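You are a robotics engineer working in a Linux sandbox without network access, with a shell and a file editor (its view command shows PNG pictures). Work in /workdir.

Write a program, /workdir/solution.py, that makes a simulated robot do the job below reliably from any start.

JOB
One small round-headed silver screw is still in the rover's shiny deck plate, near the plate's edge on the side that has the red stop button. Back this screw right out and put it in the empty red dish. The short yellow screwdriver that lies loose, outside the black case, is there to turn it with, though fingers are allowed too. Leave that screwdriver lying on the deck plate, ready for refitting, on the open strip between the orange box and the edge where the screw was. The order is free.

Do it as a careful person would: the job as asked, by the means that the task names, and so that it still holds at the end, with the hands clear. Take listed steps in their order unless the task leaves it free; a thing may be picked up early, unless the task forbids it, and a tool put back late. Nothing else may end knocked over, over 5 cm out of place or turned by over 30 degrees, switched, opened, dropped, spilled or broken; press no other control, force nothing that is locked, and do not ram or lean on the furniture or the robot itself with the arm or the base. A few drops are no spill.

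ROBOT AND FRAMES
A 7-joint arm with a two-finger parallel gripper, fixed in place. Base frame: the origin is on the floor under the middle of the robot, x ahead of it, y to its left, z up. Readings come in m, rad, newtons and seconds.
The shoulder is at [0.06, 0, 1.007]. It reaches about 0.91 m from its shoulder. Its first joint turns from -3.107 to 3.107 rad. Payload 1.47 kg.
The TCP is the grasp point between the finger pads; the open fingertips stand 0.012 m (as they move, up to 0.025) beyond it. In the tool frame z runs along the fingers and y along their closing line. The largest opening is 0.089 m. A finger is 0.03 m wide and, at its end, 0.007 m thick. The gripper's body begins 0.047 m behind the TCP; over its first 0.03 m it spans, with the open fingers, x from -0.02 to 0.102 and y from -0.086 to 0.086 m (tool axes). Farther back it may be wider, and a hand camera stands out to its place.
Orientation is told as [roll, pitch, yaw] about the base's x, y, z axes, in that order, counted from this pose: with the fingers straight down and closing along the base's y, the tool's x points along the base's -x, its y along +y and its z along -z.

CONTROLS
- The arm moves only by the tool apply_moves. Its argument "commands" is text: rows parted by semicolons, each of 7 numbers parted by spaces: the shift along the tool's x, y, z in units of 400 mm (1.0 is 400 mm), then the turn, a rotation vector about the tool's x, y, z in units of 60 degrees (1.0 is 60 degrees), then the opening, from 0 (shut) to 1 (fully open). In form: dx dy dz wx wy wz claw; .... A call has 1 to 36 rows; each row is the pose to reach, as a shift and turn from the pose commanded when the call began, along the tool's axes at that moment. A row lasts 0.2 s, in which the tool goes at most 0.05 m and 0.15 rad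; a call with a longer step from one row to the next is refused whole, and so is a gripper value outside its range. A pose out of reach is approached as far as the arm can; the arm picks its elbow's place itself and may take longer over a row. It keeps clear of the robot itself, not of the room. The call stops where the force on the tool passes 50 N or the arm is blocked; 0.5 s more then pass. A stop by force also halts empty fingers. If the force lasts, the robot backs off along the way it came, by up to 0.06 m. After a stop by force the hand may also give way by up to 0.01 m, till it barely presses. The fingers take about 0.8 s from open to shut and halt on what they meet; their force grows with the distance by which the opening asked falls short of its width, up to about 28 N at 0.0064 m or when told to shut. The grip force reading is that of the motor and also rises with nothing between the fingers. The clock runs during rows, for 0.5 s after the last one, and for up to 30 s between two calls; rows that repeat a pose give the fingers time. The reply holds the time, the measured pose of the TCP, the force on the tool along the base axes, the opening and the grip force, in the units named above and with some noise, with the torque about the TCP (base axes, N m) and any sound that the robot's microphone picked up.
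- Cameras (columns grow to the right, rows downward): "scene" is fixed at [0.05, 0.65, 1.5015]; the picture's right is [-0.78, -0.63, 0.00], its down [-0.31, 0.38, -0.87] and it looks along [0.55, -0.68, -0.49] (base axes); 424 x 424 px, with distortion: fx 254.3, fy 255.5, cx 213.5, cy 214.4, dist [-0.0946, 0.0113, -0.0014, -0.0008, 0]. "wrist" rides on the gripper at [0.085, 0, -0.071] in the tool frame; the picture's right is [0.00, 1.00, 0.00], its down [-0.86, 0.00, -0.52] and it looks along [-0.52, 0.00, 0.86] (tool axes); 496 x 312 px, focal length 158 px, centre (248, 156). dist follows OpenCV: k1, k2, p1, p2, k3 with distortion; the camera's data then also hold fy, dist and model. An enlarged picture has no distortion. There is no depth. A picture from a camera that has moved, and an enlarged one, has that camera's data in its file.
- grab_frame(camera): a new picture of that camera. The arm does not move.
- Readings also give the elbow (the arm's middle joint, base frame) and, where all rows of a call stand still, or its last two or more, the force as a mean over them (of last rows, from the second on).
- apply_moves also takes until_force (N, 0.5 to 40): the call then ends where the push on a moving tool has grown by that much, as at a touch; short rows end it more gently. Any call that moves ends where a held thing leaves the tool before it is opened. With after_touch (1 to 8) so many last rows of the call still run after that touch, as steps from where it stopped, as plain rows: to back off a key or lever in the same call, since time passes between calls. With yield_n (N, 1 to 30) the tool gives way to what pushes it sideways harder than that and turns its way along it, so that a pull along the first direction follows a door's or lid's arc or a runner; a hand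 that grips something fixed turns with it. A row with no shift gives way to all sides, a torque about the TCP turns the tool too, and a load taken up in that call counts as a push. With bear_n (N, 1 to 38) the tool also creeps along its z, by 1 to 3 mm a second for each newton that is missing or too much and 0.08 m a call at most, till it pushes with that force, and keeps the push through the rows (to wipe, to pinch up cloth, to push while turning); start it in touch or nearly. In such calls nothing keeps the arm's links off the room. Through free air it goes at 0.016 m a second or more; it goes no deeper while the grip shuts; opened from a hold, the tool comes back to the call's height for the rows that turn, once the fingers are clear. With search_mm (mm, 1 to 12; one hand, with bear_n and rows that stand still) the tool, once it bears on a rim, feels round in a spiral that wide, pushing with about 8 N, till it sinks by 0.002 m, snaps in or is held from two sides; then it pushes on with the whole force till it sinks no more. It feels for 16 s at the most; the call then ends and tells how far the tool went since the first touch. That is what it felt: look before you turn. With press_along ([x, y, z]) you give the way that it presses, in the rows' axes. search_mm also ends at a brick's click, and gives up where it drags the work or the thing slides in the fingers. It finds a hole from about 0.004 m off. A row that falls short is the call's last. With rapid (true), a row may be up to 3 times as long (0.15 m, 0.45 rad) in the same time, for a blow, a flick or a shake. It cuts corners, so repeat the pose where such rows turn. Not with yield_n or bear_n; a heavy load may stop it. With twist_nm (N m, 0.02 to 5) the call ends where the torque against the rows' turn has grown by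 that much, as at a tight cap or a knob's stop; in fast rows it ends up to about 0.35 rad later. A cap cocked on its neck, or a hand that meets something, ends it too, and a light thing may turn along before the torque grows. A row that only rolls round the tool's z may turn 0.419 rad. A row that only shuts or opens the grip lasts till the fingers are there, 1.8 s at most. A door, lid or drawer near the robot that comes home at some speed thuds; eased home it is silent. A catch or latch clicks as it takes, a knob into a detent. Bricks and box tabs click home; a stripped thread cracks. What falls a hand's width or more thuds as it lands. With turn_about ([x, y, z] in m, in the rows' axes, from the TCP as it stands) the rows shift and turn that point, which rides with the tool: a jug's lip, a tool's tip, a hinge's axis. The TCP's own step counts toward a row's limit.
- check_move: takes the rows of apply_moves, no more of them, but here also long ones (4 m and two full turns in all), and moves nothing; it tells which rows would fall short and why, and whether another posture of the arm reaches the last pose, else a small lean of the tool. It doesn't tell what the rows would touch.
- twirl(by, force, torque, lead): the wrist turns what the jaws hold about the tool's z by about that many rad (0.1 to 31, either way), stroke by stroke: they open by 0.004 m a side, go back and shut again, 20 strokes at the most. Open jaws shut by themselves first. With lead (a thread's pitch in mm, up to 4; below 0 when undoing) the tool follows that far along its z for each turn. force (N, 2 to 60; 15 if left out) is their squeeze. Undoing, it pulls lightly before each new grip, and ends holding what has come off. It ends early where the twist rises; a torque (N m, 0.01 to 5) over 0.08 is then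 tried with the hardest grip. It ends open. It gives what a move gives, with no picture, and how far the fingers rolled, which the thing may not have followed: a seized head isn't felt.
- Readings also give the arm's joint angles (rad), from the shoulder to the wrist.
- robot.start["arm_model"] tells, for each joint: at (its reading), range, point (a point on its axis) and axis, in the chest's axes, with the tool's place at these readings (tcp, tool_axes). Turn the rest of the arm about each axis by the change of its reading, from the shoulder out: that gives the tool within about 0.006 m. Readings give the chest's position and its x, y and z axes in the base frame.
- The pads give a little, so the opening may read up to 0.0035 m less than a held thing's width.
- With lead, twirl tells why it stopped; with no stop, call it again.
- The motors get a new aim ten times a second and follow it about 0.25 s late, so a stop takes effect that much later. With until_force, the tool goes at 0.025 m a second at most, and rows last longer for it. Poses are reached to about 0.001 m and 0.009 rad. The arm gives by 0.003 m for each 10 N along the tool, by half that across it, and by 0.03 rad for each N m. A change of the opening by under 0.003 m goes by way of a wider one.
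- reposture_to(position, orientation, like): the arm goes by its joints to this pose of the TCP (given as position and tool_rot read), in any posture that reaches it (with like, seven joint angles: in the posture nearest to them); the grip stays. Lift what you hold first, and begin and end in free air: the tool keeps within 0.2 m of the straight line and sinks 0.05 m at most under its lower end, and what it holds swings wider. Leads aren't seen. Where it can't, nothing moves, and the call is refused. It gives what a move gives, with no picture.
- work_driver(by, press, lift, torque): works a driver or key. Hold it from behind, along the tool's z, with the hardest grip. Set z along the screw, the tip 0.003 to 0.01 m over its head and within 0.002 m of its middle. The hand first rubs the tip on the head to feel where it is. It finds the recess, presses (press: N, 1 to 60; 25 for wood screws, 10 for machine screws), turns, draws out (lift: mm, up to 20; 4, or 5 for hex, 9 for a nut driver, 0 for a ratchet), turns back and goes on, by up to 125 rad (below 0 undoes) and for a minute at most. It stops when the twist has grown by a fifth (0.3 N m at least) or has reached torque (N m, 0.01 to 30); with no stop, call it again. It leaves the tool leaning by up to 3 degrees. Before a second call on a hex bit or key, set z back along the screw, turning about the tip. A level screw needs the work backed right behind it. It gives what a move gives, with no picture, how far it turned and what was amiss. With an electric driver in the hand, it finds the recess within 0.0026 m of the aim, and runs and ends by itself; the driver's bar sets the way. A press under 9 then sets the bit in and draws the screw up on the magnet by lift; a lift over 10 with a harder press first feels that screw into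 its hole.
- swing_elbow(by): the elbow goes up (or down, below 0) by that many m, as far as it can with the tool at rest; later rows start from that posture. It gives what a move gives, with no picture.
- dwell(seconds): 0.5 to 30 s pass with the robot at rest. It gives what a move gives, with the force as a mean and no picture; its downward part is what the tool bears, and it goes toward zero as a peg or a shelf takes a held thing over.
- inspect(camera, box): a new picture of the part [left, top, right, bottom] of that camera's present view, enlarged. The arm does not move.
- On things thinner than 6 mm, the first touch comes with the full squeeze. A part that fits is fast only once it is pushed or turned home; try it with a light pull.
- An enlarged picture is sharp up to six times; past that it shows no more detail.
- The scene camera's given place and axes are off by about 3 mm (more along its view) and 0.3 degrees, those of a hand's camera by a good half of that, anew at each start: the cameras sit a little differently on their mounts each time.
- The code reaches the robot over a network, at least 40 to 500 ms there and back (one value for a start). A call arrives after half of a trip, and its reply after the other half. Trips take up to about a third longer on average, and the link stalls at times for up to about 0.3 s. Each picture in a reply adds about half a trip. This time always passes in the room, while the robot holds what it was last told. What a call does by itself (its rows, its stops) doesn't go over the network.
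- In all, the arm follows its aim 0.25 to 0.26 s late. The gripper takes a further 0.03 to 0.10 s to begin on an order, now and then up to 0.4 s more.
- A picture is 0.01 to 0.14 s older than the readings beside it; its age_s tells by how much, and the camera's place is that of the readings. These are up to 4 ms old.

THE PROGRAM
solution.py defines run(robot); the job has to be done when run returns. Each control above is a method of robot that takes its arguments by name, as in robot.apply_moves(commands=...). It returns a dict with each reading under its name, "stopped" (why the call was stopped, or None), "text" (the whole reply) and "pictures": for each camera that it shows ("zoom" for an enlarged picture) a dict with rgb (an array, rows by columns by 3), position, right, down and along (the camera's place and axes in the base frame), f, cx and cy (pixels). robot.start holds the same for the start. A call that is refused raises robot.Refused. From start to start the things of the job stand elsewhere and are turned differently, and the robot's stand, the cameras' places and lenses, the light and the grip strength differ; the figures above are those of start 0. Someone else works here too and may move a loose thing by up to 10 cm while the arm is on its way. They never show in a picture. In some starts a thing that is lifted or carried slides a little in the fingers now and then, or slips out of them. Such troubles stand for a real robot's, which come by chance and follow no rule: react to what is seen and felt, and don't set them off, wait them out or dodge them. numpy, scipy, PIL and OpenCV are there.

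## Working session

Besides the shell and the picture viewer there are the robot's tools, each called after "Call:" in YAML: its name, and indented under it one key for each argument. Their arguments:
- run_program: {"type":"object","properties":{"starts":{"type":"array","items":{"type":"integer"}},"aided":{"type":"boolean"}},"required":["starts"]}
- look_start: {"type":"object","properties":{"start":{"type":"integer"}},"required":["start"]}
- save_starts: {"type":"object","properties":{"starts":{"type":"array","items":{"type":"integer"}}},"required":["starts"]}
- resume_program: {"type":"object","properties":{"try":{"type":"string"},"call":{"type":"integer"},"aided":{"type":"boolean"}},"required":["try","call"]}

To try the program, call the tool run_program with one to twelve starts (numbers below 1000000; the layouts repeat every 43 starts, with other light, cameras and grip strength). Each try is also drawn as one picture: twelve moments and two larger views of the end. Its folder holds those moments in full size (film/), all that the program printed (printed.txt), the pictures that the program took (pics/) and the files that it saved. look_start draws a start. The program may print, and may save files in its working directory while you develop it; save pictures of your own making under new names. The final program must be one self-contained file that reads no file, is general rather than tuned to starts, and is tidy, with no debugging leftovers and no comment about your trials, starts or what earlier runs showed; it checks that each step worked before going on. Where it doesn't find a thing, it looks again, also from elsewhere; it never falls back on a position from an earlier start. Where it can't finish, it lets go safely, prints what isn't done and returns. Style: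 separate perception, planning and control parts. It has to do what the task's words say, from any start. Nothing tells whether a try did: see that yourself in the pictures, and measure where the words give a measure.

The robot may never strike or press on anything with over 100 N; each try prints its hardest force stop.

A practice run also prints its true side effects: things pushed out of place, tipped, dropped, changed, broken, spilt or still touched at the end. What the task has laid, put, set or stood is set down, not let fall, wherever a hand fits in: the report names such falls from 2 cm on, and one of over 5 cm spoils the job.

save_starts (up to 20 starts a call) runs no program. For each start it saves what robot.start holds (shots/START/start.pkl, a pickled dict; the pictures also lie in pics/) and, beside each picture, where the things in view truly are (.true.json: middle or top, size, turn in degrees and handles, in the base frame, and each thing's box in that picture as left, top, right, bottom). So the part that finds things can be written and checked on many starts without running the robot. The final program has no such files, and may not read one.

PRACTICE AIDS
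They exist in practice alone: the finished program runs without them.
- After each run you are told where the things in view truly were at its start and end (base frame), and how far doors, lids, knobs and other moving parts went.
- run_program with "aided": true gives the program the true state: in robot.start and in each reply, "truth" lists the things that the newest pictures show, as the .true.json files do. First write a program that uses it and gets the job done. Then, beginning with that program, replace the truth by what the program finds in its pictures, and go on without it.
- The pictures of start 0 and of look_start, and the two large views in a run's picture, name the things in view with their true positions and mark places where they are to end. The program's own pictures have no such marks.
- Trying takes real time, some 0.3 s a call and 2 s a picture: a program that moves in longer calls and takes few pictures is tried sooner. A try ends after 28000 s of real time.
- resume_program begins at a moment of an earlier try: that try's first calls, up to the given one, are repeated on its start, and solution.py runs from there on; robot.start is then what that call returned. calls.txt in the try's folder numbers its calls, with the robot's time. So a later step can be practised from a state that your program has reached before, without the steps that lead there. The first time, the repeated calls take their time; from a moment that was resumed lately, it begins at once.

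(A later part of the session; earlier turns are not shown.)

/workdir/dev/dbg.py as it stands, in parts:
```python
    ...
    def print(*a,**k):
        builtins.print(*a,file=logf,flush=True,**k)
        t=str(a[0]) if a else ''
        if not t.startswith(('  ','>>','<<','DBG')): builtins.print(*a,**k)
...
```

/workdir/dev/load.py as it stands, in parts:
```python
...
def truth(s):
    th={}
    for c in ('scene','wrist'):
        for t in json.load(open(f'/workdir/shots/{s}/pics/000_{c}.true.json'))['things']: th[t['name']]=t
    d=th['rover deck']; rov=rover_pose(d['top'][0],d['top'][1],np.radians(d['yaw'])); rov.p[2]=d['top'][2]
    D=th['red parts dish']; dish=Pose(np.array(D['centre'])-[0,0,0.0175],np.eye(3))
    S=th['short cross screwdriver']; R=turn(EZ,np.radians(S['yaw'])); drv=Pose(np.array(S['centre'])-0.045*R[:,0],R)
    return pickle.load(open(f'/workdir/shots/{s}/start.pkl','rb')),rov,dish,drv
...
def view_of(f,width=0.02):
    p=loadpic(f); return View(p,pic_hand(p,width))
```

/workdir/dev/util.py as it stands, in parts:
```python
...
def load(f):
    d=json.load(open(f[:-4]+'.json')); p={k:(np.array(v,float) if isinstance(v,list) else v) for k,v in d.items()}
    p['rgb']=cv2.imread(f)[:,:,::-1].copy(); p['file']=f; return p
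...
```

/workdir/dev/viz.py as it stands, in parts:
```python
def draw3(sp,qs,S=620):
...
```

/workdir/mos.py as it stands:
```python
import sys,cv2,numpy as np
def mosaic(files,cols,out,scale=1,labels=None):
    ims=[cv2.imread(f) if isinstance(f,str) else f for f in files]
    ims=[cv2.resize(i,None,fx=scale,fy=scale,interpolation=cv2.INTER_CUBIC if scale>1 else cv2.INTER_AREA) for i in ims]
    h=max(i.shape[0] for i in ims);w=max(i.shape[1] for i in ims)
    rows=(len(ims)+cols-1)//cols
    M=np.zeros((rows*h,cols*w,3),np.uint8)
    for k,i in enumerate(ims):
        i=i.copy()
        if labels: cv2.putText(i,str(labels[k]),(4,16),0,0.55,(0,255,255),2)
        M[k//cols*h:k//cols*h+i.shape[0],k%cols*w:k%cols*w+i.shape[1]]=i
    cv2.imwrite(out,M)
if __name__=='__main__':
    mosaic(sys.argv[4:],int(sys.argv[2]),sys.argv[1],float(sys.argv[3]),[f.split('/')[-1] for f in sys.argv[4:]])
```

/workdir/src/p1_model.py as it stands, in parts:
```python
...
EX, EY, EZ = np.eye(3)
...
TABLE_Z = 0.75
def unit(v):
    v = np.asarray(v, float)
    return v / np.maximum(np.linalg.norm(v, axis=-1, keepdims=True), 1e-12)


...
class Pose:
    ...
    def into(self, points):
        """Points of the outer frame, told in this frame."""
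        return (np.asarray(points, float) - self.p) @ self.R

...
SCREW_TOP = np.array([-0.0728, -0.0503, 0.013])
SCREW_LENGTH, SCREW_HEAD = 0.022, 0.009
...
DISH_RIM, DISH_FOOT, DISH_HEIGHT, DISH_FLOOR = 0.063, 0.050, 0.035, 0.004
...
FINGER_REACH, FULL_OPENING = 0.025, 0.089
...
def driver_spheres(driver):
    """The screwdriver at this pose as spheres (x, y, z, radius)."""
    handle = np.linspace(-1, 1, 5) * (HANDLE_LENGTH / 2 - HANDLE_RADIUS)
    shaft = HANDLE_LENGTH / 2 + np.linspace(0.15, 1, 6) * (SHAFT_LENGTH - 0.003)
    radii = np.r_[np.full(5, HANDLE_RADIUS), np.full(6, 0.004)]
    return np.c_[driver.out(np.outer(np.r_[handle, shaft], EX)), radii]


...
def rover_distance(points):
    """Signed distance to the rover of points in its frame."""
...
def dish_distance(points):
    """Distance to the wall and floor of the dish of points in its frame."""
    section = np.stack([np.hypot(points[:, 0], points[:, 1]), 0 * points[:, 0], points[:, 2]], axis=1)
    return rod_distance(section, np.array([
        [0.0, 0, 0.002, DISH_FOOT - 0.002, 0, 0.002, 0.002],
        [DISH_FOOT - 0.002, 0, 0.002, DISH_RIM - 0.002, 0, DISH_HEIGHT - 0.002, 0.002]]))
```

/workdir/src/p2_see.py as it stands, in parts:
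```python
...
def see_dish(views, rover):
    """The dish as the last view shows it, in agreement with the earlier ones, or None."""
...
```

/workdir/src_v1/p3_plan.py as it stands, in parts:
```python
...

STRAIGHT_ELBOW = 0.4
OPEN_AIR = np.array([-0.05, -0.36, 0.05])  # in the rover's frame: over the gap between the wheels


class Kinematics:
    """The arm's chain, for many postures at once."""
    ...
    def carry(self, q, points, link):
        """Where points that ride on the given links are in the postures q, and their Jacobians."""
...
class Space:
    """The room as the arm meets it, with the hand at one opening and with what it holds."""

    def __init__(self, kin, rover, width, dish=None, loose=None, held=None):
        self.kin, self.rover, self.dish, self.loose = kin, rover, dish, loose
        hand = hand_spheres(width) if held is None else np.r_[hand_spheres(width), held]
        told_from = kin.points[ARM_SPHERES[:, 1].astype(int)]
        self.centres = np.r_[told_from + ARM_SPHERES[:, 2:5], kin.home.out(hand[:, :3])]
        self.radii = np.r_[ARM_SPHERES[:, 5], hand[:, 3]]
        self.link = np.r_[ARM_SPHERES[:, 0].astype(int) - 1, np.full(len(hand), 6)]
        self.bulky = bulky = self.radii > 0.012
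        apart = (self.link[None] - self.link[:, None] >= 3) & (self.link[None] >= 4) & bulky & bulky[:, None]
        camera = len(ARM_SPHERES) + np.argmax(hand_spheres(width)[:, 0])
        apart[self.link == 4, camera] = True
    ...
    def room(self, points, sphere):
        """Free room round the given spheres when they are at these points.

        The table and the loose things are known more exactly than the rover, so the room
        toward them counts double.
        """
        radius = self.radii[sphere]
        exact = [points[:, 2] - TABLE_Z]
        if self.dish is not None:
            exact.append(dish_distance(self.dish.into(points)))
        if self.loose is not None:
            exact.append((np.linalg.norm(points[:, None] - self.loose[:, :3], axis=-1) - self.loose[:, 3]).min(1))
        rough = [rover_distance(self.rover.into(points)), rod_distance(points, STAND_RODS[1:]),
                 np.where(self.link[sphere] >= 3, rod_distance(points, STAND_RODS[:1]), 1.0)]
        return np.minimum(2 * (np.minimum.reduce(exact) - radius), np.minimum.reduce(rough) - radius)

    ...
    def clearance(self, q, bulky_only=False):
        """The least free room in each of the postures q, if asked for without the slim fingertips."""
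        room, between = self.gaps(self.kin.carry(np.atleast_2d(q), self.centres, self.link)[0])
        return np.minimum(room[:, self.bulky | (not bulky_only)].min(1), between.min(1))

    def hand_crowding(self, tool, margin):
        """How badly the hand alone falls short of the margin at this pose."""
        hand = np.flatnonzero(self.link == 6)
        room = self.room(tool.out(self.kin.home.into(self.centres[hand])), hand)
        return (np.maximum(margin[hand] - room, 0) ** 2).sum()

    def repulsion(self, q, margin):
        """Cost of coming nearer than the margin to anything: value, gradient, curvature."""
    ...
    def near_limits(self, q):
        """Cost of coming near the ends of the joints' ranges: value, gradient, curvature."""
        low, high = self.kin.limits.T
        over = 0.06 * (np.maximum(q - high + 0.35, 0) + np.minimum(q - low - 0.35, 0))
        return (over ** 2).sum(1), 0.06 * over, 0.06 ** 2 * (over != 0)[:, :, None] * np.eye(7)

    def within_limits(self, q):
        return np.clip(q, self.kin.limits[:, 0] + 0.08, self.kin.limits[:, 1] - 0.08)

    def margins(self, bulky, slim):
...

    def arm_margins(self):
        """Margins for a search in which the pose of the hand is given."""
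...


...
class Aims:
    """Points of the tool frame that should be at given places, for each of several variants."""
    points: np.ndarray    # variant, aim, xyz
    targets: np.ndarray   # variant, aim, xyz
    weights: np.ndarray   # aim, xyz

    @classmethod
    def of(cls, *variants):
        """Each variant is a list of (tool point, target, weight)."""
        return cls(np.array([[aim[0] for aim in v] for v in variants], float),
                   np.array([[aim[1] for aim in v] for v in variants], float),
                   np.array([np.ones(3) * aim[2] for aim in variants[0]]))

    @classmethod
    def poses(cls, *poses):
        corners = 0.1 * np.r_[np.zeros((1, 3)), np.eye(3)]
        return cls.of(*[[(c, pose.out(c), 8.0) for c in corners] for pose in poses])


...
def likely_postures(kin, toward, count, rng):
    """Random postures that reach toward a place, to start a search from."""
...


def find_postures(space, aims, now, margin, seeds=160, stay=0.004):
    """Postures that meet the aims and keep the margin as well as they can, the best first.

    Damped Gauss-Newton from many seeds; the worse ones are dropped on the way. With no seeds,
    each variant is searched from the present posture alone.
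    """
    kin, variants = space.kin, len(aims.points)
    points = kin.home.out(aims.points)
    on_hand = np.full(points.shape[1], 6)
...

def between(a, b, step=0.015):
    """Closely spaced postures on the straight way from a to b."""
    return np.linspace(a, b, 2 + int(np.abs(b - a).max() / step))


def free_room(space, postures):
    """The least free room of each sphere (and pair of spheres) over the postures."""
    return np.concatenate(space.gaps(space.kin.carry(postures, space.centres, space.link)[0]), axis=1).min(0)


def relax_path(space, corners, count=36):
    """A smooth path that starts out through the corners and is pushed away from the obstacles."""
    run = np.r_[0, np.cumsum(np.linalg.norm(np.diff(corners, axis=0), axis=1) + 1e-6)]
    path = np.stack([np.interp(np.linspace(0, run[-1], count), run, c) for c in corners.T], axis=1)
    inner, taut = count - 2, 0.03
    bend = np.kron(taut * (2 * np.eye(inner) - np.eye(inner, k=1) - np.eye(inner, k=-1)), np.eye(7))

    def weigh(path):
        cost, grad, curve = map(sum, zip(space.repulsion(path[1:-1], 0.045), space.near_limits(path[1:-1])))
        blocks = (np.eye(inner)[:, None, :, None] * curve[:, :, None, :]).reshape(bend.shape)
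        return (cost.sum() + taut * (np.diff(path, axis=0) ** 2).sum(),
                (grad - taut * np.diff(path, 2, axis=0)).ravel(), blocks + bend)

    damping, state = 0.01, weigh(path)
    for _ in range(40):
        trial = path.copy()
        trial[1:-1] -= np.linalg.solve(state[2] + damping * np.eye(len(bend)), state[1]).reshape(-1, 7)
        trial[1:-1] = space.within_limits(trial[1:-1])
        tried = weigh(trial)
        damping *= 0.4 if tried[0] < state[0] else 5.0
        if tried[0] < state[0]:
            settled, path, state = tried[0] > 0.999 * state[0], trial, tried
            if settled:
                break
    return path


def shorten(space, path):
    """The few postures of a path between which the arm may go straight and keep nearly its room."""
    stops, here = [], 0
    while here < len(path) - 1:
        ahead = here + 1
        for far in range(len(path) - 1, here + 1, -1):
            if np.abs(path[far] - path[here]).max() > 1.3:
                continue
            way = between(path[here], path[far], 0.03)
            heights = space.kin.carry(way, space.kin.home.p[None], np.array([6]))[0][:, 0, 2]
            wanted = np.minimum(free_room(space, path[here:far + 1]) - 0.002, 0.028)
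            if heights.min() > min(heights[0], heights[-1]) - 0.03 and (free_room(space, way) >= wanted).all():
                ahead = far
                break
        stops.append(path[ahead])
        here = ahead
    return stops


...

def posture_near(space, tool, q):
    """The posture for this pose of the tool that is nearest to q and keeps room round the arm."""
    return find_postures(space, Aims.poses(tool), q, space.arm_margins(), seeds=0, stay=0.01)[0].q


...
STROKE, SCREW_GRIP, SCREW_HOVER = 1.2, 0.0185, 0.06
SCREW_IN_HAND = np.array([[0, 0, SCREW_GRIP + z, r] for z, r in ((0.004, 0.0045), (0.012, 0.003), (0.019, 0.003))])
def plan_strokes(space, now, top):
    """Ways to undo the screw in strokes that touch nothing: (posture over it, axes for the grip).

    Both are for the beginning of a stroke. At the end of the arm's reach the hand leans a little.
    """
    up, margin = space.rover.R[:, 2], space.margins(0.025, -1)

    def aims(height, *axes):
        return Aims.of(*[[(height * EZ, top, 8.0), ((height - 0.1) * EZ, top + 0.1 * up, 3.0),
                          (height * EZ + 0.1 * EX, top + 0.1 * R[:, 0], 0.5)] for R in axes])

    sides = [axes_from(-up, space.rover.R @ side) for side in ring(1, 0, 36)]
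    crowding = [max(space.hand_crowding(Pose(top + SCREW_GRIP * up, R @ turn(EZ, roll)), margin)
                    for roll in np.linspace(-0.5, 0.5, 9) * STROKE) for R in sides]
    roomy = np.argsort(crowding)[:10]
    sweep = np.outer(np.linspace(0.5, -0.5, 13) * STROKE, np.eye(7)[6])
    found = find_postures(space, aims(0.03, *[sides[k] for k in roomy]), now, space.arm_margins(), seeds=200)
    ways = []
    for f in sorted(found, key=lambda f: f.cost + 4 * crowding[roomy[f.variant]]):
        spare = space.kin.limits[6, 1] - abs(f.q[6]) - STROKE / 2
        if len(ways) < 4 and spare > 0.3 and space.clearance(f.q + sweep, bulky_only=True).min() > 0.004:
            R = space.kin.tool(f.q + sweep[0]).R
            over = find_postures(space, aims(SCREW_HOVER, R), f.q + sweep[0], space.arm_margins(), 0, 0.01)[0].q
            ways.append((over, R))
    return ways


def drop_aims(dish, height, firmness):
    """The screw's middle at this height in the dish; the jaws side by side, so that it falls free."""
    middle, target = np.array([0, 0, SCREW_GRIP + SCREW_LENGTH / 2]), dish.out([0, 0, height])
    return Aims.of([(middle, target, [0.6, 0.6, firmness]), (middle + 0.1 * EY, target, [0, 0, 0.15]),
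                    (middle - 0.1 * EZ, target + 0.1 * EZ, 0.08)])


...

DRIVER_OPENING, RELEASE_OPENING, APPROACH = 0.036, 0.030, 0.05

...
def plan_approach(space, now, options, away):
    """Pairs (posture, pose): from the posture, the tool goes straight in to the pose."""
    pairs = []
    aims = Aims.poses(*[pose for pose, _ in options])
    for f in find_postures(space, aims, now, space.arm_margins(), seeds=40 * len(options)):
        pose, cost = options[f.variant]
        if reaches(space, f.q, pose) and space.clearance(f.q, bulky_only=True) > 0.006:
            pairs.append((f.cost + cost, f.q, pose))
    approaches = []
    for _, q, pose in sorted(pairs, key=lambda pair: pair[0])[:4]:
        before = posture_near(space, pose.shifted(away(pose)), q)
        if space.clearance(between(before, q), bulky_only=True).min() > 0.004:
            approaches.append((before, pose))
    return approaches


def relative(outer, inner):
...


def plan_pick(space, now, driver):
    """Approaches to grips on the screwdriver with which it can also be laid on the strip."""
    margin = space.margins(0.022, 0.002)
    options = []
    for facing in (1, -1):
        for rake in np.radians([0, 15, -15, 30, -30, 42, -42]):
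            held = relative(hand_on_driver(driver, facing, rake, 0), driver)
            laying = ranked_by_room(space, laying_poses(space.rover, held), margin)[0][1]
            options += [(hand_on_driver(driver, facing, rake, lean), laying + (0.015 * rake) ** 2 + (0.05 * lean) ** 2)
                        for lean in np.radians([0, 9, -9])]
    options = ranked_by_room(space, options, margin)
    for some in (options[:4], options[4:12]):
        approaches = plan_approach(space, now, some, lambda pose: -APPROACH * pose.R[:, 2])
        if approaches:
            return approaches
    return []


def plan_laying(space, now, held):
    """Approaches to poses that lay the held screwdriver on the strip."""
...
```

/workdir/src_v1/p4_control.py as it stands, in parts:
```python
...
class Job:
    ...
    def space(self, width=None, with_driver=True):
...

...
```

```bash
cd /workdir && cat > tmp/edit1.py <<'E'
import re
p='/workdir/src/p3_plan.py'; s=open(p).read()
def rep(a,b,cnt=1):
    global s
    assert s.count(a)>=1,(a,); s=s.replace(a,b,cnt)
def between(a,b,new):
    global s
    i=s.index(a); j=s.index(b,i); s=s[:i]+new+s[j:]

rep('''    """The room as the arm meets it, with the hand at one opening and with what it holds."""

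    def __init__(self, kin, rover, width, dish=None, loose=None, held=None):
        self.kin, self.rover, self.dish, self.loose = kin, rover, dish, loose
''','''    """The room as the arm meets it, with the hand at one opening and with what it holds."""

    def __init__(self, kin, rover, width, dish=None, loose=None, held=None, floor=TABLE_Z):
        self.kin, self.rover, self.dish, self.loose, self.floor = kin, rover, dish, loose, floor
''')
rep("exact = [points[:, 2] - TABLE_Z]","exact = [points[:, 2] - self.floor]")
rep('''    def hand_crowding(self''','''    def in_the_open(self, q):
        """In which of the postures q the arm has ample room, with nothing over its fingertips."""
        tips = self.kin.carry(q, self.kin.home.out([FINGER_REACH * EZ]), ON_HAND)[0]
        above = self.rover.into(tips + np.outer(np.arange(0, 0.4, 0.04), EZ))
        return (self.clearance(q) > 0.035) & (rover_distance(above.reshape(-1, 3)).reshape(len(q), -1).min(1) > 0.02)

    def hand_crowding(self''')
rep('''STRAIGHT_ELBOW = 0.4
''','''STRAIGHT_ELBOW = 0.4
ON_HAND = np.array([6])
''')
rep("weights: np.ndarray   # aim, xyz","weights: np.ndarray   # aim, matrix that weighs its miss")
rep('''"""Each variant is a list of (tool point, target, weight)."""''','''"""Each variant is a list of (tool point, target, weight); a weight is a number or a matrix."""''')
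rep("np.array([np.ones(3) * aim[2] for aim in variants[0]]))","np.array([np.dot(np.eye(3), aim[2]) for aim in variants[0]]))")
between('def find_postures(','def between(','''def improve(space, aims, q, variant, anchor, stay, margin, rounds):
    """Damped Gauss-Newton steps that bring the postures q to their variants of the aims.

    They stay near the anchor and keep the margin, if one is given. Returns postures and costs.
    """
    kin, q = space.kin, np.array(q)
    points, targets = kin.home.out(aims.points)[variant], aims.targets[variant]
    on_hand = np.repeat(ON_HAND, points.shape[1])

    def weigh(q):
        at, jacobian = kin.carry(q, points, on_hand)
        miss = (aims.weights @ (at - targets)[..., None]).reshape(len(q), -1)
        J = jacobian(np.arange(len(q))[:, None], np.arange(len(on_hand))[None])
        J = (aims.weights @ J.swapaxes(2, 3)).reshape(len(q), -1, 7)
        terms = [((miss ** 2).sum(1), (miss[:, None] @ J)[:, 0], J.swapaxes(1, 2) @ J),
                 (stay ** 2 * ((q - anchor) ** 2).sum(1), stay ** 2 * (q - anchor), stay ** 2 * np.eye(7)),
                 space.near_limits(q)]
        if margin is not None:
            terms.append(space.repulsion(q, margin))
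        return [sum(part) for part in zip(*terms)]

    damping, state = np.full(len(q), 0.02), weigh(q)
    for _ in range(rounds):
        step = -np.linalg.solve(state[2] + damping[:, None, None] * np.eye(7), state[1][..., None])[..., 0]
        trial = space.within_limits(q + step / np.maximum(1, np.abs(step).max(1, keepdims=True) / 0.5))
        tried = weigh(trial)
        better = tried[0] < state[0]
        for kept, new in zip([q, *state], [trial, *tried]):
            kept[better] = new[better]
        damping = np.maximum(damping * np.where(better, 0.35, 5.0), 1e-6)
    return q, state[0]


def find_postures(space, aims, now, margin, seeds, stay=0.004):
    """Postures that meet the aims and keep the margin as well as they can, the best first.

    The search starts from many seeds and drops the worse ones on the way.
    """
    variants = len(aims.points)
    q = np.r_[np.tile(now, (variants, 1)),
              likely_postures(space.kin, aims.targets[0, 0], seeds, np.random.default_rng(0))]
    q, variant = space.within_limits(q), np.arange(len(q)) % variants
    for rounds, wanted, share in ((20, None, 1.0), (8, margin, 0.5), (12, margin, 0.5), (30, margin, 1.0)):
        q, cost = improve(space, aims, q, variant, now, stay, wanted, rounds)
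        best = np.argsort(cost)[:max(int(len(q) * share), 24)]
        q, variant, cost = q[best], variant[best], cost[best]
    found = []
    for posture in map(Posture, q, variant, cost):
        if all(f.variant != posture.variant or np.abs(f.q - posture.q).max() > 0.3 for f in found):
            found.append(posture)
    return found


def adjust(space, aims, q, margin, stay):
    """The posture close to q that best meets the aims and keeps the margin."""
    return improve(space, aims, [q], [0], q, stay, margin, 30)[0][0]


''')
between('def between(','def free_room(','''def densely(path, step=0.015):
    """Closely spaced postures on the straight legs between the postures of a path."""
    return np.concatenate([np.linspace(a, b, 2 + int(np.abs(b - a).max() / step)) for a, b in zip(path, path[1:])])


''')
between('def shorten(','def posture_near(','''def longest_leg(room):
    """The arm keeps to short legs more exactly, so these are used where the room is scant."""
    return np.interp(room.min(), [0.015, 0.035], [0.4, 1.3])


def shorten(space, path):
    """The few postures of a path between which the arm may go straight and keep nearly its room."""
    stops, here = [], 0
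    while here < len(path) - 1:
        ahead = here + 1
        for far in range(len(path) - 1, here + 1, -1):
            room = free_room(space, path[here:far + 1])
            if np.abs(path[far] - path[here]).max() > longest_leg(room):
                continue
            way = densely(path[[here, far]], 0.03)
            heights = space.kin.carry(way, space.kin.home.p[None], ON_HAND)[0][:, 0, 2]
            if (heights.min() > min(heights[0], heights[-1]) - 0.03
                    and (free_room(space, way) >= np.minimum(room - 0.002, 0.028)).all()):
                ahead = far
                break
        stops.append(path[ahead])
        here = ahead
    return stops


def back_out(space, q, tries=24):
    """Postures that lead step by step from q out into the open.

    The hand is drawn toward many places at once, and the best of the ways it takes is chosen.
    """
    kin, rng, tool = space.kin, np.random.default_rng(0), space.kin.tool(q)
    lures = np.tile([space.rover.out(OPEN_AIR), tool.p - 0.3 * tool.R[:, 2] + 0.15 * EZ], (tries // 2, 1))
    lures += rng.normal(0, 0.1, lures.shape)
    handles = np.outer(rng.uniform(-0.16, 0, tries), EZ)[:, None]
    steps = [np.tile(q, (tries, 1))]
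    for _ in range(24):
        out = space.in_the_open(steps[-1])
        if out.sum() >= tries / 4:
            break
        at = kin.carry(steps[-1], kin.home.out(handles), ON_HAND)[0]
        aims = Aims(handles, at + 0.02 * unit(lures[:, None] - at), np.eye(3)[None])
        drawn = improve(space, aims, steps[-1], np.arange(tries), steps[-1], 0.06, 0.04, 6)[0]
        steps.append(np.where(out[:, None], steps[-1], drawn))
    if len(steps) == 1:
        return steps[0][:1]
    ways, wanted = np.swapaxes(steps, 0, 1), np.minimum(free_room(space, q[None]), 0.02)
    costs = [(wanted - free_room(space, densely(way, 0.03))).max() + 0.001 * np.abs(np.diff(way, axis=0)).sum()
             for way in ways]
    return ways[np.argmin(costs + 0.02 * ~out)]


def plan_path(space, now, goal, detours=5):
    """Postures to go through from now to the goal, or None if no clear way is found."""
    straight, span = np.array([now, goal]), np.abs(goal - now).max()
    ends = free_room(space, straight)
    needed = np.minimum(ends - 0.004, np.clip(ends.min() - 0.004, 0.005, 0.012))

    def spare(path):
        return (free_room(space, densely(path)) - needed).min()

    if span < longest_leg(ends) and (free_room(space, densely(straight)) >= np.minimum(ends - 0.002, 0.028)).all():
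        return [goal]
    if span < 0.7:
        path = relax_path(space, straight, 12)
        if spare(path) >= 0:
            return shorten(space, path)
    out, back = back_out(space, now), back_out(space, goal)[::-1]
    a, b = out[-1], back[0]
    rng = np.random.default_rng(0)
    vias = space.within_limits(a + rng.uniform(0.2, 0.8, (300, 1)) * (b - a) + rng.normal(0, 0.5, (300, 7)))
    vias = vias[space.clearance(vias) > 0.04][:60]
    crowding = [space.repulsion(np.r_[np.linspace(a, v, 8), np.linspace(v, b, 8)], 0.03)[0].sum() for v in vias]
    for via in [(a + b) / 2, *vias[np.argsort(crowding)[:detours].astype(int)]]:
        pieced = np.r_[out[:-1], relax_path(space, np.array([a, via, b]), 30), back[1:]]
        for path in (relax_path(space, pieced, 44), pieced):
            if spare(path) >= 0:
                return shorten(space, path)
    return None


''')
rep("return find_postures(space, Aims.poses(tool), q, space.arm_margins(), seeds=0, stay=0.01)[0].q",
    "return adjust(space, Aims.poses(tool), q, space.arm_margins(), 0.01)")
rep("def relax_path(space, corners, count=36):","def relax_path(space, corners, count):")
rep('''            over = find_postures(space, aims(SCREW_HOVER, R), f.q + sweep[0], space.arm_margins(), 0, 0.01)[0].q
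            ways.append((over, R))''','''            ways.append((adjust(space, aims(SCREW_HOVER, R), f.q + sweep[0], space.arm_margins(), 0.01), R))''')
between('def drop_aims(','DRIVER_OPENING, RELEASE','''SCREW_MIDDLE = (SCREW_GRIP + SCREW_LENGTH / 2) * EZ
GENTLE_FALL, WORST_FALL = 0.018, 0.046


def drop_aims(dish, height, firmness):
    """The screw at this height in the dish, on its lower side; the jaws level, so that it comes free."""
    target = dish.out([*(-0.04 * dish.R[2, :2]), height])
    return Aims.of([(SCREW_MIDDLE, target, np.diag([0.6, 0.6, firmness]) @ dish.R.T),
                    (SCREW_MIDDLE + 0.1 * EY, target, np.diag([0, 0, 0.15])),
                    (SCREW_MIDDLE - 0.1 * EZ, target + 0.1 * EZ, 0.08)])


def screw_fall(dish, tool):
    """How far the held screw would fall from this pose; endless unless it lands well inside the dish."""
    falls = np.arange(0, 0.07, 0.001)
    way = dish.into(tool.out(SCREW_MIDDLE) - np.outer(falls, EZ))
    hit = np.argmax(dish_distance(way) < 0.005)
    x, y, z = way[hit]
    lands = dish_distance(way[hit:hit + 1])[0] < 0.005 and z < 0.024 and np.hypot(x, y) < DISH_FOOT + 0.002
    return falls[hit] if lands else np.inf


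def plan_lowering(space, over):
    """From a posture over the dish, the pose that brings the screw lowest into it, and the fall from there."""
    q, best = over, space.kin.tool(over)
    bulky_room = min(0.012, space.clearance(over, bulky_only=True)[0] - 0.001)
    for height in (0.044, 0.036, 0.028, 0.021, 0.017):
        q = adjust(space, drop_aims(space.dish, height, 3.0), q, space.margins(0.02, 0.008), 0.02)
        way = densely([over, q])
        if space.clearance(way).min() < 0.003 or space.clearance(way, bulky_only=True).min() < bulky_room:
            break
        if screw_fall(space.dish, space.kin.tool(q)) <= screw_fall(space.dish, best):
            best = space.kin.tool(q)
    return best, screw_fall(space.dish, best)


def plan_hover(space, now, seeds):
    """Postures over the dish's rim from which the screw can be lowered into it, the best first."""
    hovers = []
    for f in find_postures(space, drop_aims(space.dish, 0.052, 1.5), now, space.margins(0.028, 0.014), seeds)[:14]:
        jaw_tilt = abs(space.kin.tool(f.q).R[2, 1])
        if jaw_tilt < 0.87 and space.clearance(f.q) > 0.004 and space.clearance(f.q, bulky_only=True) > 0.012:
            fall = plan_lowering(space, f.q)[1]
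            if fall < WORST_FALL:
                hovers.append((f.cost + max(fall - GENTLE_FALL, 0) ** 2 + (0.1 * max(jaw_tilt - 0.55, 0)) ** 2, f.q))
    return [q for _, q in sorted(hovers, key=lambda hover: hover[0])[:6]]


''')
rep("space.clearance(between(before, q), bulky_only=True)","space.clearance(densely([before, q]), bulky_only=True)")
rep('''        for rake in np.radians([0, 15, -15, 30, -30, 42, -42]):''','''        for rake in np.radians([0, 15, -15, 30, -30, 42, -42, 55, -55]):''')
rep("for lean in np.radians([0, 9, -9])]","for lean in np.radians([0, 9, -9, 20, -20])]")
rep("for some in (options[:4], options[4:12]):","for some in (options[:4], options[4:12], options[12:24]):")
open(p,'w').write(s)
E
python3 tmp/edit1.py && cat > tmp/t.py <<'E'
exec(open('dev/load.py').read())
def true_dish(s,rov,dish):
    if s in (12,14):
        fs=sorted(glob.glob(f'runs/019_start{s}/pics/*wrist.png'))[1:]
        return see_dish([view_of(f,0.01) for f in (fs[1:4] if s==12 else fs[:3])],rov).pose
    return dish
def pinfo(sp,a,p):
    if p is None: return 'NO PATH'
    w=densely([a,*p]); return 'legs %d len %.1f room %.3f/%.3f'%(len(p),np.abs(np.diff([a,*p],axis=0)).max(1).sum(),sp.clearance(w).min(),sp.clearance(w,True).min())
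for s in map(int,sys.argv[1:]):
    st,rov,dish,drv=truth(s); dish=true_dish(s,rov,dish); kin=Kinematics(st); now=np.array(st['joint angles']); t=time.time()
    sp=Space(kin,rov,0.02); S=plan_strokes(sp,now,rov.out(SCREW_TOP)); q=S[0][0]
    print(s,'stroke',len(S),pinfo(sp,now,plan_path(sp,now,q)),'t %.1f'%(time.time()-t)); t=time.time()
    sp=Space(kin,rov,0.018,dish=dish,loose=driver_spheres(drv),held=SCREW_IN_HAND); H=plan_hover(sp,q,400); h=q
    for h in H:
        p=plan_path(sp,q,h); P,fall=plan_lowering(sp,h)
        print('   dish',len(H),h.round(2),pinfo(sp,q,p),'off %.3f fall %.3f'%(np.hypot(*dish.into(P.out(SCREW_MIDDLE))[:2]),fall),'pitch %.0f camup %.2f jaw %.2f'%(np.degrees(np.arcsin(-P.R[2,2])),P.R[2,0],P.R[2,1]),'t %.1f'%(time.time()-t))
        if p: break
    else: print('   DISH FAILED',len(H))
    t=time.time(); sp=Space(kin,rov,DRIVER_OPENING,dish=dish); A=plan_pick(sp,h,drv)
    if not A: print('   PICK FAILED'); continue
    sp2=Space(kin,rov,DRIVER_OPENING,dish=dish,loose=driver_spheres(drv))
    b,pose=A[0]; held=relative(pose,drv); print('   pick',len(A),'z in drv',(drv.R.T@pose.R[:,2]).round(2),'x',(drv.R.T@pose.R[:,0])[0].round(1),sp.clearance(posture_near(sp,pose,b),True),pinfo(sp2,h,plan_path(sp2,h,b)),'t %.1f'%(time.time()-t)); t=time.time()
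    sp=Space(kin,rov,RELEASE_OPENING,dish=dish,held=driver_spheres(held)); A=plan_laying(sp,b,held)
    if not A: print('   LAY FAILED'); continue
    c,pose=A[0]; print('   lay',len(A),'z',(rov.R.T@pose.R[:,2]).round(2),'handle',rov.into(pose.out(held.p)).round(3),sp.clearance(posture_near(sp,pose,c),True),pinfo(sp,b,plan_path(sp,b,c)),'t %.1f'%(time.time()-t),flush=True)
E
export OMP_NUM_THREADS=1; (timeout 550 python3 tmp/t.py 2 3 10 0 4 9 > tmp/a.txt 2>&1 & timeout 550 python3 tmp/t.py 11 12 14 1 6 17 > tmp/b.txt 2>&1; wait); cat tmp/a.txt tmp/b.txt
```

```text
2 stroke 3 legs 2 len 1.0 room 0.012/0.012 t 3.1
   dish 6 [ 1.66  1.5  -1.09  2.47 -2.83  1.39 -2.45] legs 7 len 2.8 room 0.010/0.012 off 0.029 fall 0.043 pitch 8 camup 0.89 jaw 0.43 t 16.6
   pick 4 z in drv [ 0.  0. -1.] x 1.0 [0.0406] legs 5 len 2.3 room 0.003/0.012 t 7.2
   lay 4 z [ 0.    0.14 -0.99] handle [ 0.01  -0.024  0.01 ] [0.0189] legs 8 len 3.2 room 0.011/0.031 t 6.3
3 stroke 2 legs 5 len 4.5 room 0.014/0.014 t 4.1
   dish 6 [ 1.44  0.6  -0.49  2.09  1.9   1.2   0.  ] legs 7 len 3.0 room 0.014/0.014 off 0.011 fall 0.029 pitch 31 camup -0.77 jaw -0.36 t 18.3
   pick 4 z in drv [ 0.  0. -1.] x 1.0 [0.0318] legs 4 len 1.9 room 0.006/0.017 t 6.1
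   lay 4 z [ 0.    0.28 -0.96] handle [ 0.01  -0.016  0.01 ] [0.0203] legs 8 len 2.9 room 0.011/0.028 t 7.9
10 stroke 4 legs 2 len 0.7 room 0.010/0.010 t 2.5
   dish 5 [-1.35 -1.68  1.83  0.76  0.16  1.79  1.92] legs 5 len 1.2 room 0.007/0.009 off 0.037 fall 0.045 pitch 12 camup 0.98 jaw -0.03 t 10.7
   pick 4 z in drv [ 0.  0. -1.] x 1.0 [0.0317] NO PATH t 7.3
   lay 4 z [ 0.    0.14 -0.99] handle [ 0.01  -0.024  0.01 ] [0.0189] legs 7 len 2.8 room 0.011/0.028 t 6.8
0 stroke 4 legs 3 len 1.8 room 0.014/0.014 t 3.2
   dish 6 [ 0.98  0.63 -0.88  2.17 -1.84  0.43  0.02] legs 6 len 2.7 room 0.015/0.015 off 0.003 fall 0.020 pitch 37 camup -0.77 jaw 0.24 t 13.2
   pick 4 z in drv [-0.26 -0.   -0.97] x 1.0 [0.0233] legs 6 len 2.6 room 0.024/0.024 t 7.5
   lay 4 z [ 0.26  0.27 -0.93] handle [ 0.01  -0.024  0.01 ] [0.0192] legs 4 len 2.5 room 0.010/0.024 t 6.3
4 stroke 4 legs 2 len 1.0 room 0.012/0.012 t 3.2
   dish 6 [ 1.21  0.57 -0.87  2.28 -1.87  0.53  0.22] legs 5 len 2.4 room 0.012/0.012 off 0.010 fall 0.020 pitch 38 camup -0.78 jaw 0.13 t 17.0
   pick 3 z in drv [ 0.  0. -1.] x -1.0 [0.0075] legs 5 len 2.4 room 0.015/0.015 t 7.8
   lay 4 z [ 0.    0.28 -0.96] handle [ 0.01  -0.024  0.01 ] [0.0138] legs 5 len 1.5 room -0.016/0.015 t 7.2
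9 stroke 3 legs 5 len 5.2 room 0.009/0.009 t 3.7
   dish 3 [ 1.82  0.66 -1.29  2.32  0.24  0.6   2.26] legs 4 len 2.0 room 0.009/0.009 off 0.001 fall 0.009 pitch 67 camup 0.21 jaw -0.32 t 9.6
   pick 2 z in drv [-0.26 -0.15 -0.95] x 1.0 [0.0176] legs 2 len 0.8 room 0.018/0.018 t 5.1
   lay 4 z [ 0.26  0.28 -0.92] handle [ 0.01  -0.024  0.01 ] [0.019] legs 6 len 4.2 room 0.010/0.020 t 5.7
11 stroke 4 legs 4 len 4.1 room 0.011/0.011 t 4.2
   DISH FAILED 0
   pick 4 z in drv [ 0.5  -0.   -0.87] x -0.9 [0.0208] legs 5 len 2.1 room 0.006/0.006 t 6.9
   lay 3 z [ 0.5   0.35 -0.79] handle [-0.075 -0.024  0.01 ] [0.0093] legs 5 len 1.8 room 0.004/0.019 t 7.8
12 stroke 2 legs 2 len 0.9 room 0.020/0.020 t 3.2
   DISH FAILED 0
   pick 4 z in drv [ 0.    0.16 -0.99] x 1.0 [0.0349] legs 5 len 1.9 room 0.015/0.015 t 7.2
   lay 4 z [ 0.    0.12 -0.99] handle [ 0.01  -0.024  0.01 ] [0.0181] legs 4 len 1.8 room 0.011/0.029 t 5.0
14 stroke 4 legs 2 len 1.0 room 0.014/0.014 t 4.0
   dish 2 [ 2.28 -0.95 -1.89  2.15 -1.78  1.53 -0.37] legs 5 len 2.2 room 0.015/0.015 off 0.038 fall 0.010 pitch 45 camup -0.67 jaw 0.23 t 11.2
   pick 4 z in drv [-0.82 -0.   -0.57] x -0.6 [0.0126] legs 8 len 2.8 room 0.020/0.023 t 7.7
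   LAY FAILED
1 stroke 4 legs 2 len 1.0 room 0.012/0.012 t 2.7
   dish 4 [ 1.98 -0.95 -1.59  2.45 -1.77  1.15 -1.18] legs 5 len 1.7 room 0.012/0.012 off 0.001 fall 0.009 pitch 64 camup -0.43 jaw 0.05 t 12.1
   pick 4 z in drv [-0.26  0.   -0.97] x -1.0 [0.0348] legs 3 len 0.8 room 0.027/0.027 t 5.3
   lay 4 z [ 0.26  0.27 -0.93] handle [ 0.01  -0.024  0.01 ] [0.0192] legs 5 len 2.6 room 0.010/0.024 t 6.6
6 stroke 4 legs 4 len 4.1 room 0.009/0.009 t 4.7
   dish 1 [-1.25  0.4   0.78  2.38 -1.98  0.99 -0.62] legs 4 len 2.2 room 0.010/0.010 off 0.003 fall 0.009 pitch 43 camup -0.73 jaw 0.02 t 9.9
   pick 4 z in drv [ 0.  0. -1.] x 1.0 [0.0451] legs 4 len 2.4 room 0.027/0.027 t 6.4
   lay 4 z [ 0.    0.14 -0.99] handle [ 0.01  -0.024  0.01 ] [0.0189] legs 5 len 2.8 room 0.011/0.028 t 5.8
17 stroke 2 legs 2 len 1.0 room 0.008/0.008 t 3.3
   dish 1 [ 0.64  0.2  -0.3   2.26 -0.48  0.95 -0.83] legs 4 len 1.6 room 0.009/0.009 off 0.000 fall 0.009 pitch 63 camup -0.45 jaw -0.03 t 8.8
   pick 4 z in drv [ 0.26  0.15 -0.95] x 1.0 [0.0266] legs 3 len 1.0 room 0.020/0.026 t 5.9
   lay 4 z [-0.26  0.12 -0.96] handle [ 0.01  -0.024  0.01 ] [0.0098] legs 5 len 2.0 room 0.011/0.030 t 9.1
```

```bash
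cd /workdir && cat > tmp/h.py <<'E'
exec(open('dev/load.py').read()); exec(open('dev/viz.py').read())
exec(open('tmp/t.py').read().split('for s in map')[0].split('\n',1)[1])
ims=[]
for s in map(int,sys.argv[2:]):
    st,rov,dish,drv=truth(s); dish=true_dish(s,rov,dish); kin=Kinematics(st); now=np.array(st['joint angles']); t=time.time()
    sp=Space(kin,rov,0.016,dish=dish,loose=driver_spheres(drv),held=SCREW_IN_HAND)
    F=find_postures(sp,drop_aims(dish,0.022,1.0),now,sp.margins(0.024,0.010),1000,stay=0.001)
    print(s,'t',time.time()-t); best=None
    for f in F[:10]:
        P=kin.tool(f.q); fall=screw_fall(dish,P)
        if best is None and fall<1: best=f.q
        print('  ',f.q.round(2),'%.5f'%f.cost,dish.into(P.out(SCREW_MIDDLE)).round(3),'fall %.3f'%fall,sp.clearance(f.q),sp.clearance(f.q,True),'z',(rov.R.T@P.R[:,2]).round(2),'camup %.2f jaw %.2f'%(P.R[2,0],P.R[2,1]))
    ims.append(draw3(sp,[F[0].q if best is None else best],S=560))
cv2.imwrite('tmp/%s.png'%sys.argv[1],np.concatenate(ims,0))
E
export OMP_NUM_THREADS=1; (timeout 550 python3 tmp/h.py a 2 3 10 > tmp/a.txt 2>&1 & timeout 550 python3 tmp/h.py b 11 12 14 > tmp/b.txt 2>&1; wait); cat tmp/a.txt tmp/b.txt
```

```text
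2 t 12.89926028251648
   [ 0.21  0.38  0.07  2.36  2.77  0.78 -0.57] 0.00117 [-0.024 -0.008  0.045] fall 0.037 [0.005] [0.0149] z [-0.46  0.76 -0.45] camup -0.70 jaw -0.59
   [ 0.63  0.41 -0.37  2.38  2.72  0.87 -1.8 ] 0.00118 [-0.02  -0.016  0.047] fall 0.038 [0.005] [0.018] z [-0.47  0.76 -0.44] camup 0.48 jaw -0.79
   [ 1.02  0.51 -0.73  2.39  2.77  0.93 -1.65] 0.00118 [-0.019 -0.018  0.047] fall 0.038 [0.005] [0.0181] z [-0.45  0.77 -0.44] camup 0.49 jaw -0.79
   [ 0.79  0.43 -0.5   2.38  2.77  0.86 -0.33] 0.00120 [-0.023 -0.009  0.045] fall 0.037 [0.005] [0.0149] z [-0.45  0.77 -0.45] camup -0.72 jaw -0.58
   [ 1.14  0.56 -0.83  2.4   2.76  0.96 -0.17] 0.00121 [-0.025 -0.007  0.046] fall 0.037 [0.005] [0.0149] z [-0.48  0.76 -0.45] camup -0.70 jaw -0.60
   [ 0.23  0.4  -0.02  2.38  2.65  0.92 -1.99] 0.00124 [-0.021 -0.017  0.049] fall 0.040 [0.005] [0.0192] z [-0.52  0.76 -0.39] camup 0.53 jaw -0.78
   [-0.83  0.8   1.03  2.31  2.83  0.6  -1.34] 0.00126 [-0.025 -0.006  0.047] fall 0.038 [0.005] [0.0161] z [-0.49  0.76 -0.43] camup -0.67 jaw -0.65
   [ 0.24  0.74  0.06  2.42 -0.07 -1.15  0.96] 0.00147 [-0.012 -0.028  0.045] fall 0.036 [0.0049] [0.0143] z [-0.29  0.83 -0.48] camup 0.49 jaw -0.76
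   [-1.62 -0.81  1.95  2.49  2.64  1.04  0.33] 0.00167 [-0.051 -0.019  0.04 ] fall inf [0.005] [0.0204] z [-0.47  0.69 -0.54] camup -0.73 jaw -0.48
   [ 0.29  0.83  0.    2.39 -0.09 -1.32 -2.35] 0.00170 [-0.014 -0.025  0.048] fall 0.040 [0.005] [0.0128] z [-0.32  0.87 -0.38] camup -0.66 jaw 0.68
3 t 13.115209102630615
   [ 1.72  0.67 -0.75  2.09  1.94  1.19  0.23] 0.00067 [ 0.007 -0.015  0.039] fall 0.031 [0.005] [0.0161] z [-0.38  0.73 -0.56] camup -0.76 jaw -0.42
   [0.82 0.54 0.26 2.07 1.63 0.78 0.08] 0.00067 [ 0.002 -0.018  0.041] fall 0.032 [0.005] [0.019] z [-0.42  0.72 -0.55] camup -0.75 jaw -0.45
   [ 0.09  1.51  1.46  1.69  2.2  -0.51 -1.19] 0.00068 [ 0.006 -0.015  0.039] fall 0.031 [0.005] [0.0162] z [-0.39  0.73 -0.56] camup -0.76 jaw -0.41
   [0.55 0.58 0.58 2.08 1.62 0.55 0.16] 0.00070 [ 0.013 -0.019  0.039] fall 0.030 [0.005] [0.0154] z [-0.34  0.74 -0.58] camup -0.77 jaw -0.37
   [0.21 0.8  0.99 2.09 1.46 0.27 0.01] 0.00072 [ 0.015 -0.018  0.04 ] fall 0.031 [0.005] [0.0188] z [-0.33  0.75 -0.57] camup -0.72 jaw -0.47
   [ 0.16  1.29  1.25  1.66  2.58 -0.35 -1.2 ] 0.00075 [ 0.013 -0.005  0.035] fall 0.026 [0.012] [0.012] z [-0.31  0.74 -0.6 ] camup -0.79 jaw -0.28
   [ 0.02  1.43  1.46  1.89  1.84 -0.39 -0.76] 0.00077 [ 0.018 -0.017  0.04 ] fall 0.032 [0.005] [0.0179] z [-0.29  0.77 -0.56] camup -0.73 jaw -0.46
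   [ 1.33  0.55 -0.27  2.04  1.72  0.88  0.51] 0.00081 [ 0.005 -0.011  0.031] fall 0.022 [0.0058] [0.012] z [-0.37  0.68 -0.63] camup -0.80 jaw -0.18
   [0.35 0.71 0.82 2.06 1.44 0.44 1.27] 0.00084 [ 0.01  -0.013  0.04 ] fall 0.032 [0.005] [0.013] z [-0.38  0.73 -0.56] camup -0.70 jaw 0.50
   [ 1.94  0.83 -0.99  2.07  2.01  1.29  0.62] 0.00085 [ 0.01  -0.01   0.031] fall 0.023 [0.0055] [0.0118] z [-0.35  0.7  -0.62] camup -0.80 jaw -0.19
10 t 13.746074199676514
   [-0.39  0.94  0.96  2.04  0.8   0.67 -0.98] 0.00132 [ 0.014 -0.023  0.046] fall 0.038 [0.005] [0.0148] z [-0.82  0.35 -0.45] camup 0.23 jaw -0.90
   [ 1.43  1.28 -0.07  0.9  -0.96  1.89  2.38] 0.00143 [-0.022  0.023  0.049] fall 0.040 [0.0056] [0.012] z [ 0.99  0.   -0.15] camup 0.97 jaw -0.05
   [-1.26 -1.54  2.06  1.   -0.07  1.63  2.1 ] 0.00147 [-0.024  0.018  0.049] fall 0.041 [0.0056] [0.012] z [ 0.99  0.   -0.13] camup 0.97 jaw -0.12
   [ 1.28  1.17  0.25  1.13 -1.25  1.9   2.55] 0.00148 [-0.022  0.025  0.049] fall 0.041 [0.0055] [0.012] z [ 0.98  0.12 -0.15] camup 0.97 jaw -0.10
   [-1.27 -1.28  2.37  1.26 -0.46  1.43  2.2 ] 0.00148 [-0.02   0.028  0.049] fall 0.040 [0.0061] [0.012] z [ 0.98  0.16 -0.15] camup 0.98 jaw -0.04
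   [ 1.9   1.55 -1.11  1.04 -0.05  1.58  2.02] 0.00149 [-0.022  0.022  0.049] fall 0.041 [0.0072] [0.012] z [ 0.99  0.03 -0.13] camup 0.98 jaw -0.05
   [ 1.78  1.25 -0.63  1.19 -0.56  1.55  2.1 ] 0.00154 [-0.024  0.022  0.05 ] fall 0.041 [0.005] [0.0139] z [ 0.98  0.11 -0.15] camup 0.97 jaw 0.11
   [ 1.    1.12  0.65  1.1  -1.23  1.88 -0.64] 0.00163 [-0.038  0.04   0.039] fall inf [0.005] [0.0186] z [ 0.85 -0.04 -0.52] camup -0.81 jaw 0.00
   [ 1.29  1.04  0.09  1.1  -0.82  1.67 -0.76] 0.00163 [-0.038  0.04   0.039] fall inf [0.005] [0.0186] z [ 0.85 -0.05 -0.52] camup -0.81 jaw -0.01
   [ 1.51  1.05 -0.3   1.12 -0.52  1.55 -0.89] 0.00164 [-0.038  0.04   0.039] fall inf [0.005] [0.0186] z [ 0.85 -0.05 -0.52] camup -0.81 jaw -0.01
11 t 11.692996263504028
   [ 0.6   1.25  0.19  0.64 -0.68  1.03 -1.43] 0.00144 [-0.017  0.037  0.037] fall 0.028 [0.0088] [0.012] z [ 0.2   0.42 -0.88] camup -0.42 jaw 0.23
   [ 0.6   1.25  0.19  0.64 -0.67  1.03  1.6 ] 0.00147 [-0.018  0.039  0.038] fall 0.029 [0.0073] [0.012] z [ 0.19  0.42 -0.88] camup 0.44 jaw -0.19
   [ 0.69  1.25 -0.1   0.65 -0.37  0.99 -1.5 ] 0.00148 [-0.017  0.037  0.037] fall 0.028 [0.0088] [0.012] z [ 0.19  0.42 -0.89] camup -0.41 jaw 0.24
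   [ 0.51  1.28  0.5   0.63 -1.01  1.12 -1.34] 0.00149 [-0.019  0.035  0.037] fall 0.029 [0.0086] [0.012] z [ 0.21  0.43 -0.88] camup -0.43 jaw 0.23
   [ 0.51  1.29  0.52  0.63 -1.02  1.12  1.68] 0.00151 [-0.02   0.037  0.038] fall 0.030 [0.0079] [0.012] z [ 0.21  0.43 -0.88] camup 0.45 jaw -0.18
   [ 0.72  1.26 -0.15  0.63 -0.33  1.01  1.51] 0.00151 [-0.021  0.037  0.038] fall 0.030 [0.0078] [0.012] z [ 0.21  0.42 -0.88] camup 0.45 jaw -0.17
   [ 0.6   1.26  0.18  0.63 -0.68  1.03  0.34] 0.00156 [-0.014  0.036  0.038] fall 0.029 [0.0074] [0.012] z [ 0.2   0.43 -0.88] camup 0.32 jaw 0.37
   [ 0.7   1.25 -0.12  0.64 -0.36  0.99  0.26] 0.00160 [-0.017  0.036  0.04 ] fall 0.031 [0.0072] [0.012] z [ 0.2   0.43 -0.88] camup 0.31 jaw 0.37
   [ 0.51  1.28  0.5   0.64 -1.02  1.11  0.41] 0.00161 [-0.016  0.036  0.039] fall 0.031 [0.0073] [0.012] z [ 0.21  0.44 -0.87] camup 0.31 jaw 0.38
   [ 0.59  1.25  0.19  0.64 -0.69  0.99 -2.55] 0.00170 [-0.01   0.041  0.042] fall 0.033 [0.0072] [0.012] z [ 0.18  0.45 -0.87] camup -0.42 jaw -0.27
12 t 12.309983968734741
   [-0.74  0.7  -0.08  2.87 -1.13 -1.26 -0.58] 0.00163 [-0.062 -0.03   0.024] fall inf [0.005] [0.0288] z [-0.36  0.75 -0.55] camup 0.86 jaw 0.14
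   [-0.08 -0.14 -0.13  2.89  2.3   0.49  0.13] 0.00164 [-0.061 -0.035  0.023] fall inf [0.0049] [0.0237] z [-0.17  0.66 -0.73] camup -0.70 jaw -0.18
   [-0.07  0.38 -0.67  2.81 -1.33 -0.97 -2.42] 0.00165 [-0.06  -0.035  0.03 ] fall inf [0.005] [0.0248] z [-0.3   0.55 -0.78] camup -0.56 jaw 0.38
   [ 0.28  0.59 -0.87  2.93 -0.98 -1.28 -0.23] 0.00166 [-0.062 -0.03   0.025] fall inf [0.005] [0.0194] z [-0.21  0.65 -0.73] camup 0.68 jaw 0.25
   [-0.06  0.53 -0.66  2.86 -1.18 -1.2  -0.18] 0.00166 [-0.063 -0.027  0.025] fall inf [0.0058] [0.0187] z [-0.32  0.63 -0.71] camup 0.74 jaw 0.12
   [-0.49  0.25 -0.26  2.82 -1.37 -0.75 -2.4 ] 0.00166 [-0.06  -0.035  0.03 ] fall inf [0.0055] [0.0215] z [-0.27  0.53 -0.8 ] camup -0.53 jaw 0.37
   [-0.51  0.81 -0.34  2.66 -1.37 -1.39  0.02] 0.00166 [-0.061 -0.033  0.021] fall inf [0.005] [0.0226] z [-0.52  0.68 -0.52] camup 0.86 jaw -0.24
   [ 0.01 -0.16 -0.09  2.82 -2.5   0.25 -1.36] 0.00167 [-0.063 -0.028  0.026] fall inf [0.005] [0.0223] z [ 0.24  0.58 -0.78] camup -0.40 jaw -0.49
   [-1.09  0.68  0.13  2.66 -1.56 -0.95 -0.02] 0.00167 [-0.063 -0.03   0.024] fall inf [0.0055] [0.02] z [-0.53  0.64 -0.56] camup 0.85 jaw -0.18
   [ 0.84 -0.24 -1.27  2.82  1.55  0.53  1.12] 0.00168 [-0.062 -0.031  0.029] fall inf [0.005] [0.0239] z [-0.43  0.54 -0.72] camup -0.62 jaw 0.41
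14 t 12.613686084747314
   [ 1.28  1.   -1.13  2.2   0.15  0.44 -1.2 ] 0.00014 [0.015 0.038 0.028] fall inf [0.0095] [0.0203] z [ 0.73  0.2  -0.65] camup -0.65 jaw 0.30
   [ 0.96  0.65 -0.85  2.16 -0.68  0.56 -0.6 ] 0.00014 [0.015 0.037 0.028] fall inf [0.0098] [0.0203] z [ 0.74  0.2  -0.65] camup -0.65 jaw 0.31
   [ 1.18  0.85 -1.06  2.2  -0.2   0.45 -0.96] 0.00015 [0.016 0.038 0.028] fall inf [0.0091] [0.02] z [ 0.73  0.19 -0.66] camup -0.65 jaw 0.29
   [ 0.58  0.5  -0.43  2.13 -1.    0.73 -0.4 ] 0.00015 [0.015 0.037 0.027] fall inf [0.0097] [0.0202] z [ 0.74  0.2  -0.65] camup -0.65 jaw 0.31
   [ 0.26  0.46 -0.08  2.11 -1.15  0.86 -0.32] 0.00015 [0.015 0.037 0.027] fall inf [0.0097] [0.02] z [ 0.74  0.2  -0.65] camup -0.65 jaw 0.32
   [-0.11  0.49  0.33  2.1  -1.29  1.01 -0.26] 0.00015 [0.015 0.037 0.027] fall inf [0.0095] [0.0199] z [ 0.74  0.2  -0.65] camup -0.65 jaw 0.32
   [ 2.65 -0.61 -2.38  2.08 -1.43  1.2  -0.28] 0.00015 [0.015 0.038 0.027] fall inf [0.0089] [0.0196] z [ 0.73  0.18 -0.66] camup -0.65 jaw 0.29
   [-0.55  0.64  0.83  2.09 -1.48  1.25 -0.24] 0.00015 [0.015 0.038 0.027] fall inf [0.0095] [0.0202] z [ 0.73  0.19 -0.65] camup -0.65 jaw 0.31
   [-0.9   1.19  1.36  2.1  -1.86  1.81 -0.31] 0.00016 [0.015 0.038 0.027] fall inf [0.0092] [0.0197] z [ 0.73  0.19 -0.66] camup -0.65 jaw 0.29
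   [ 1.36  1.16 -1.2   2.19  0.6   0.49 -1.52] 0.00022 [0.016 0.038 0.029] fall inf [0.0098] [0.0172] z [ 0.7   0.21 -0.68] camup -0.62 jaw 0.32
```

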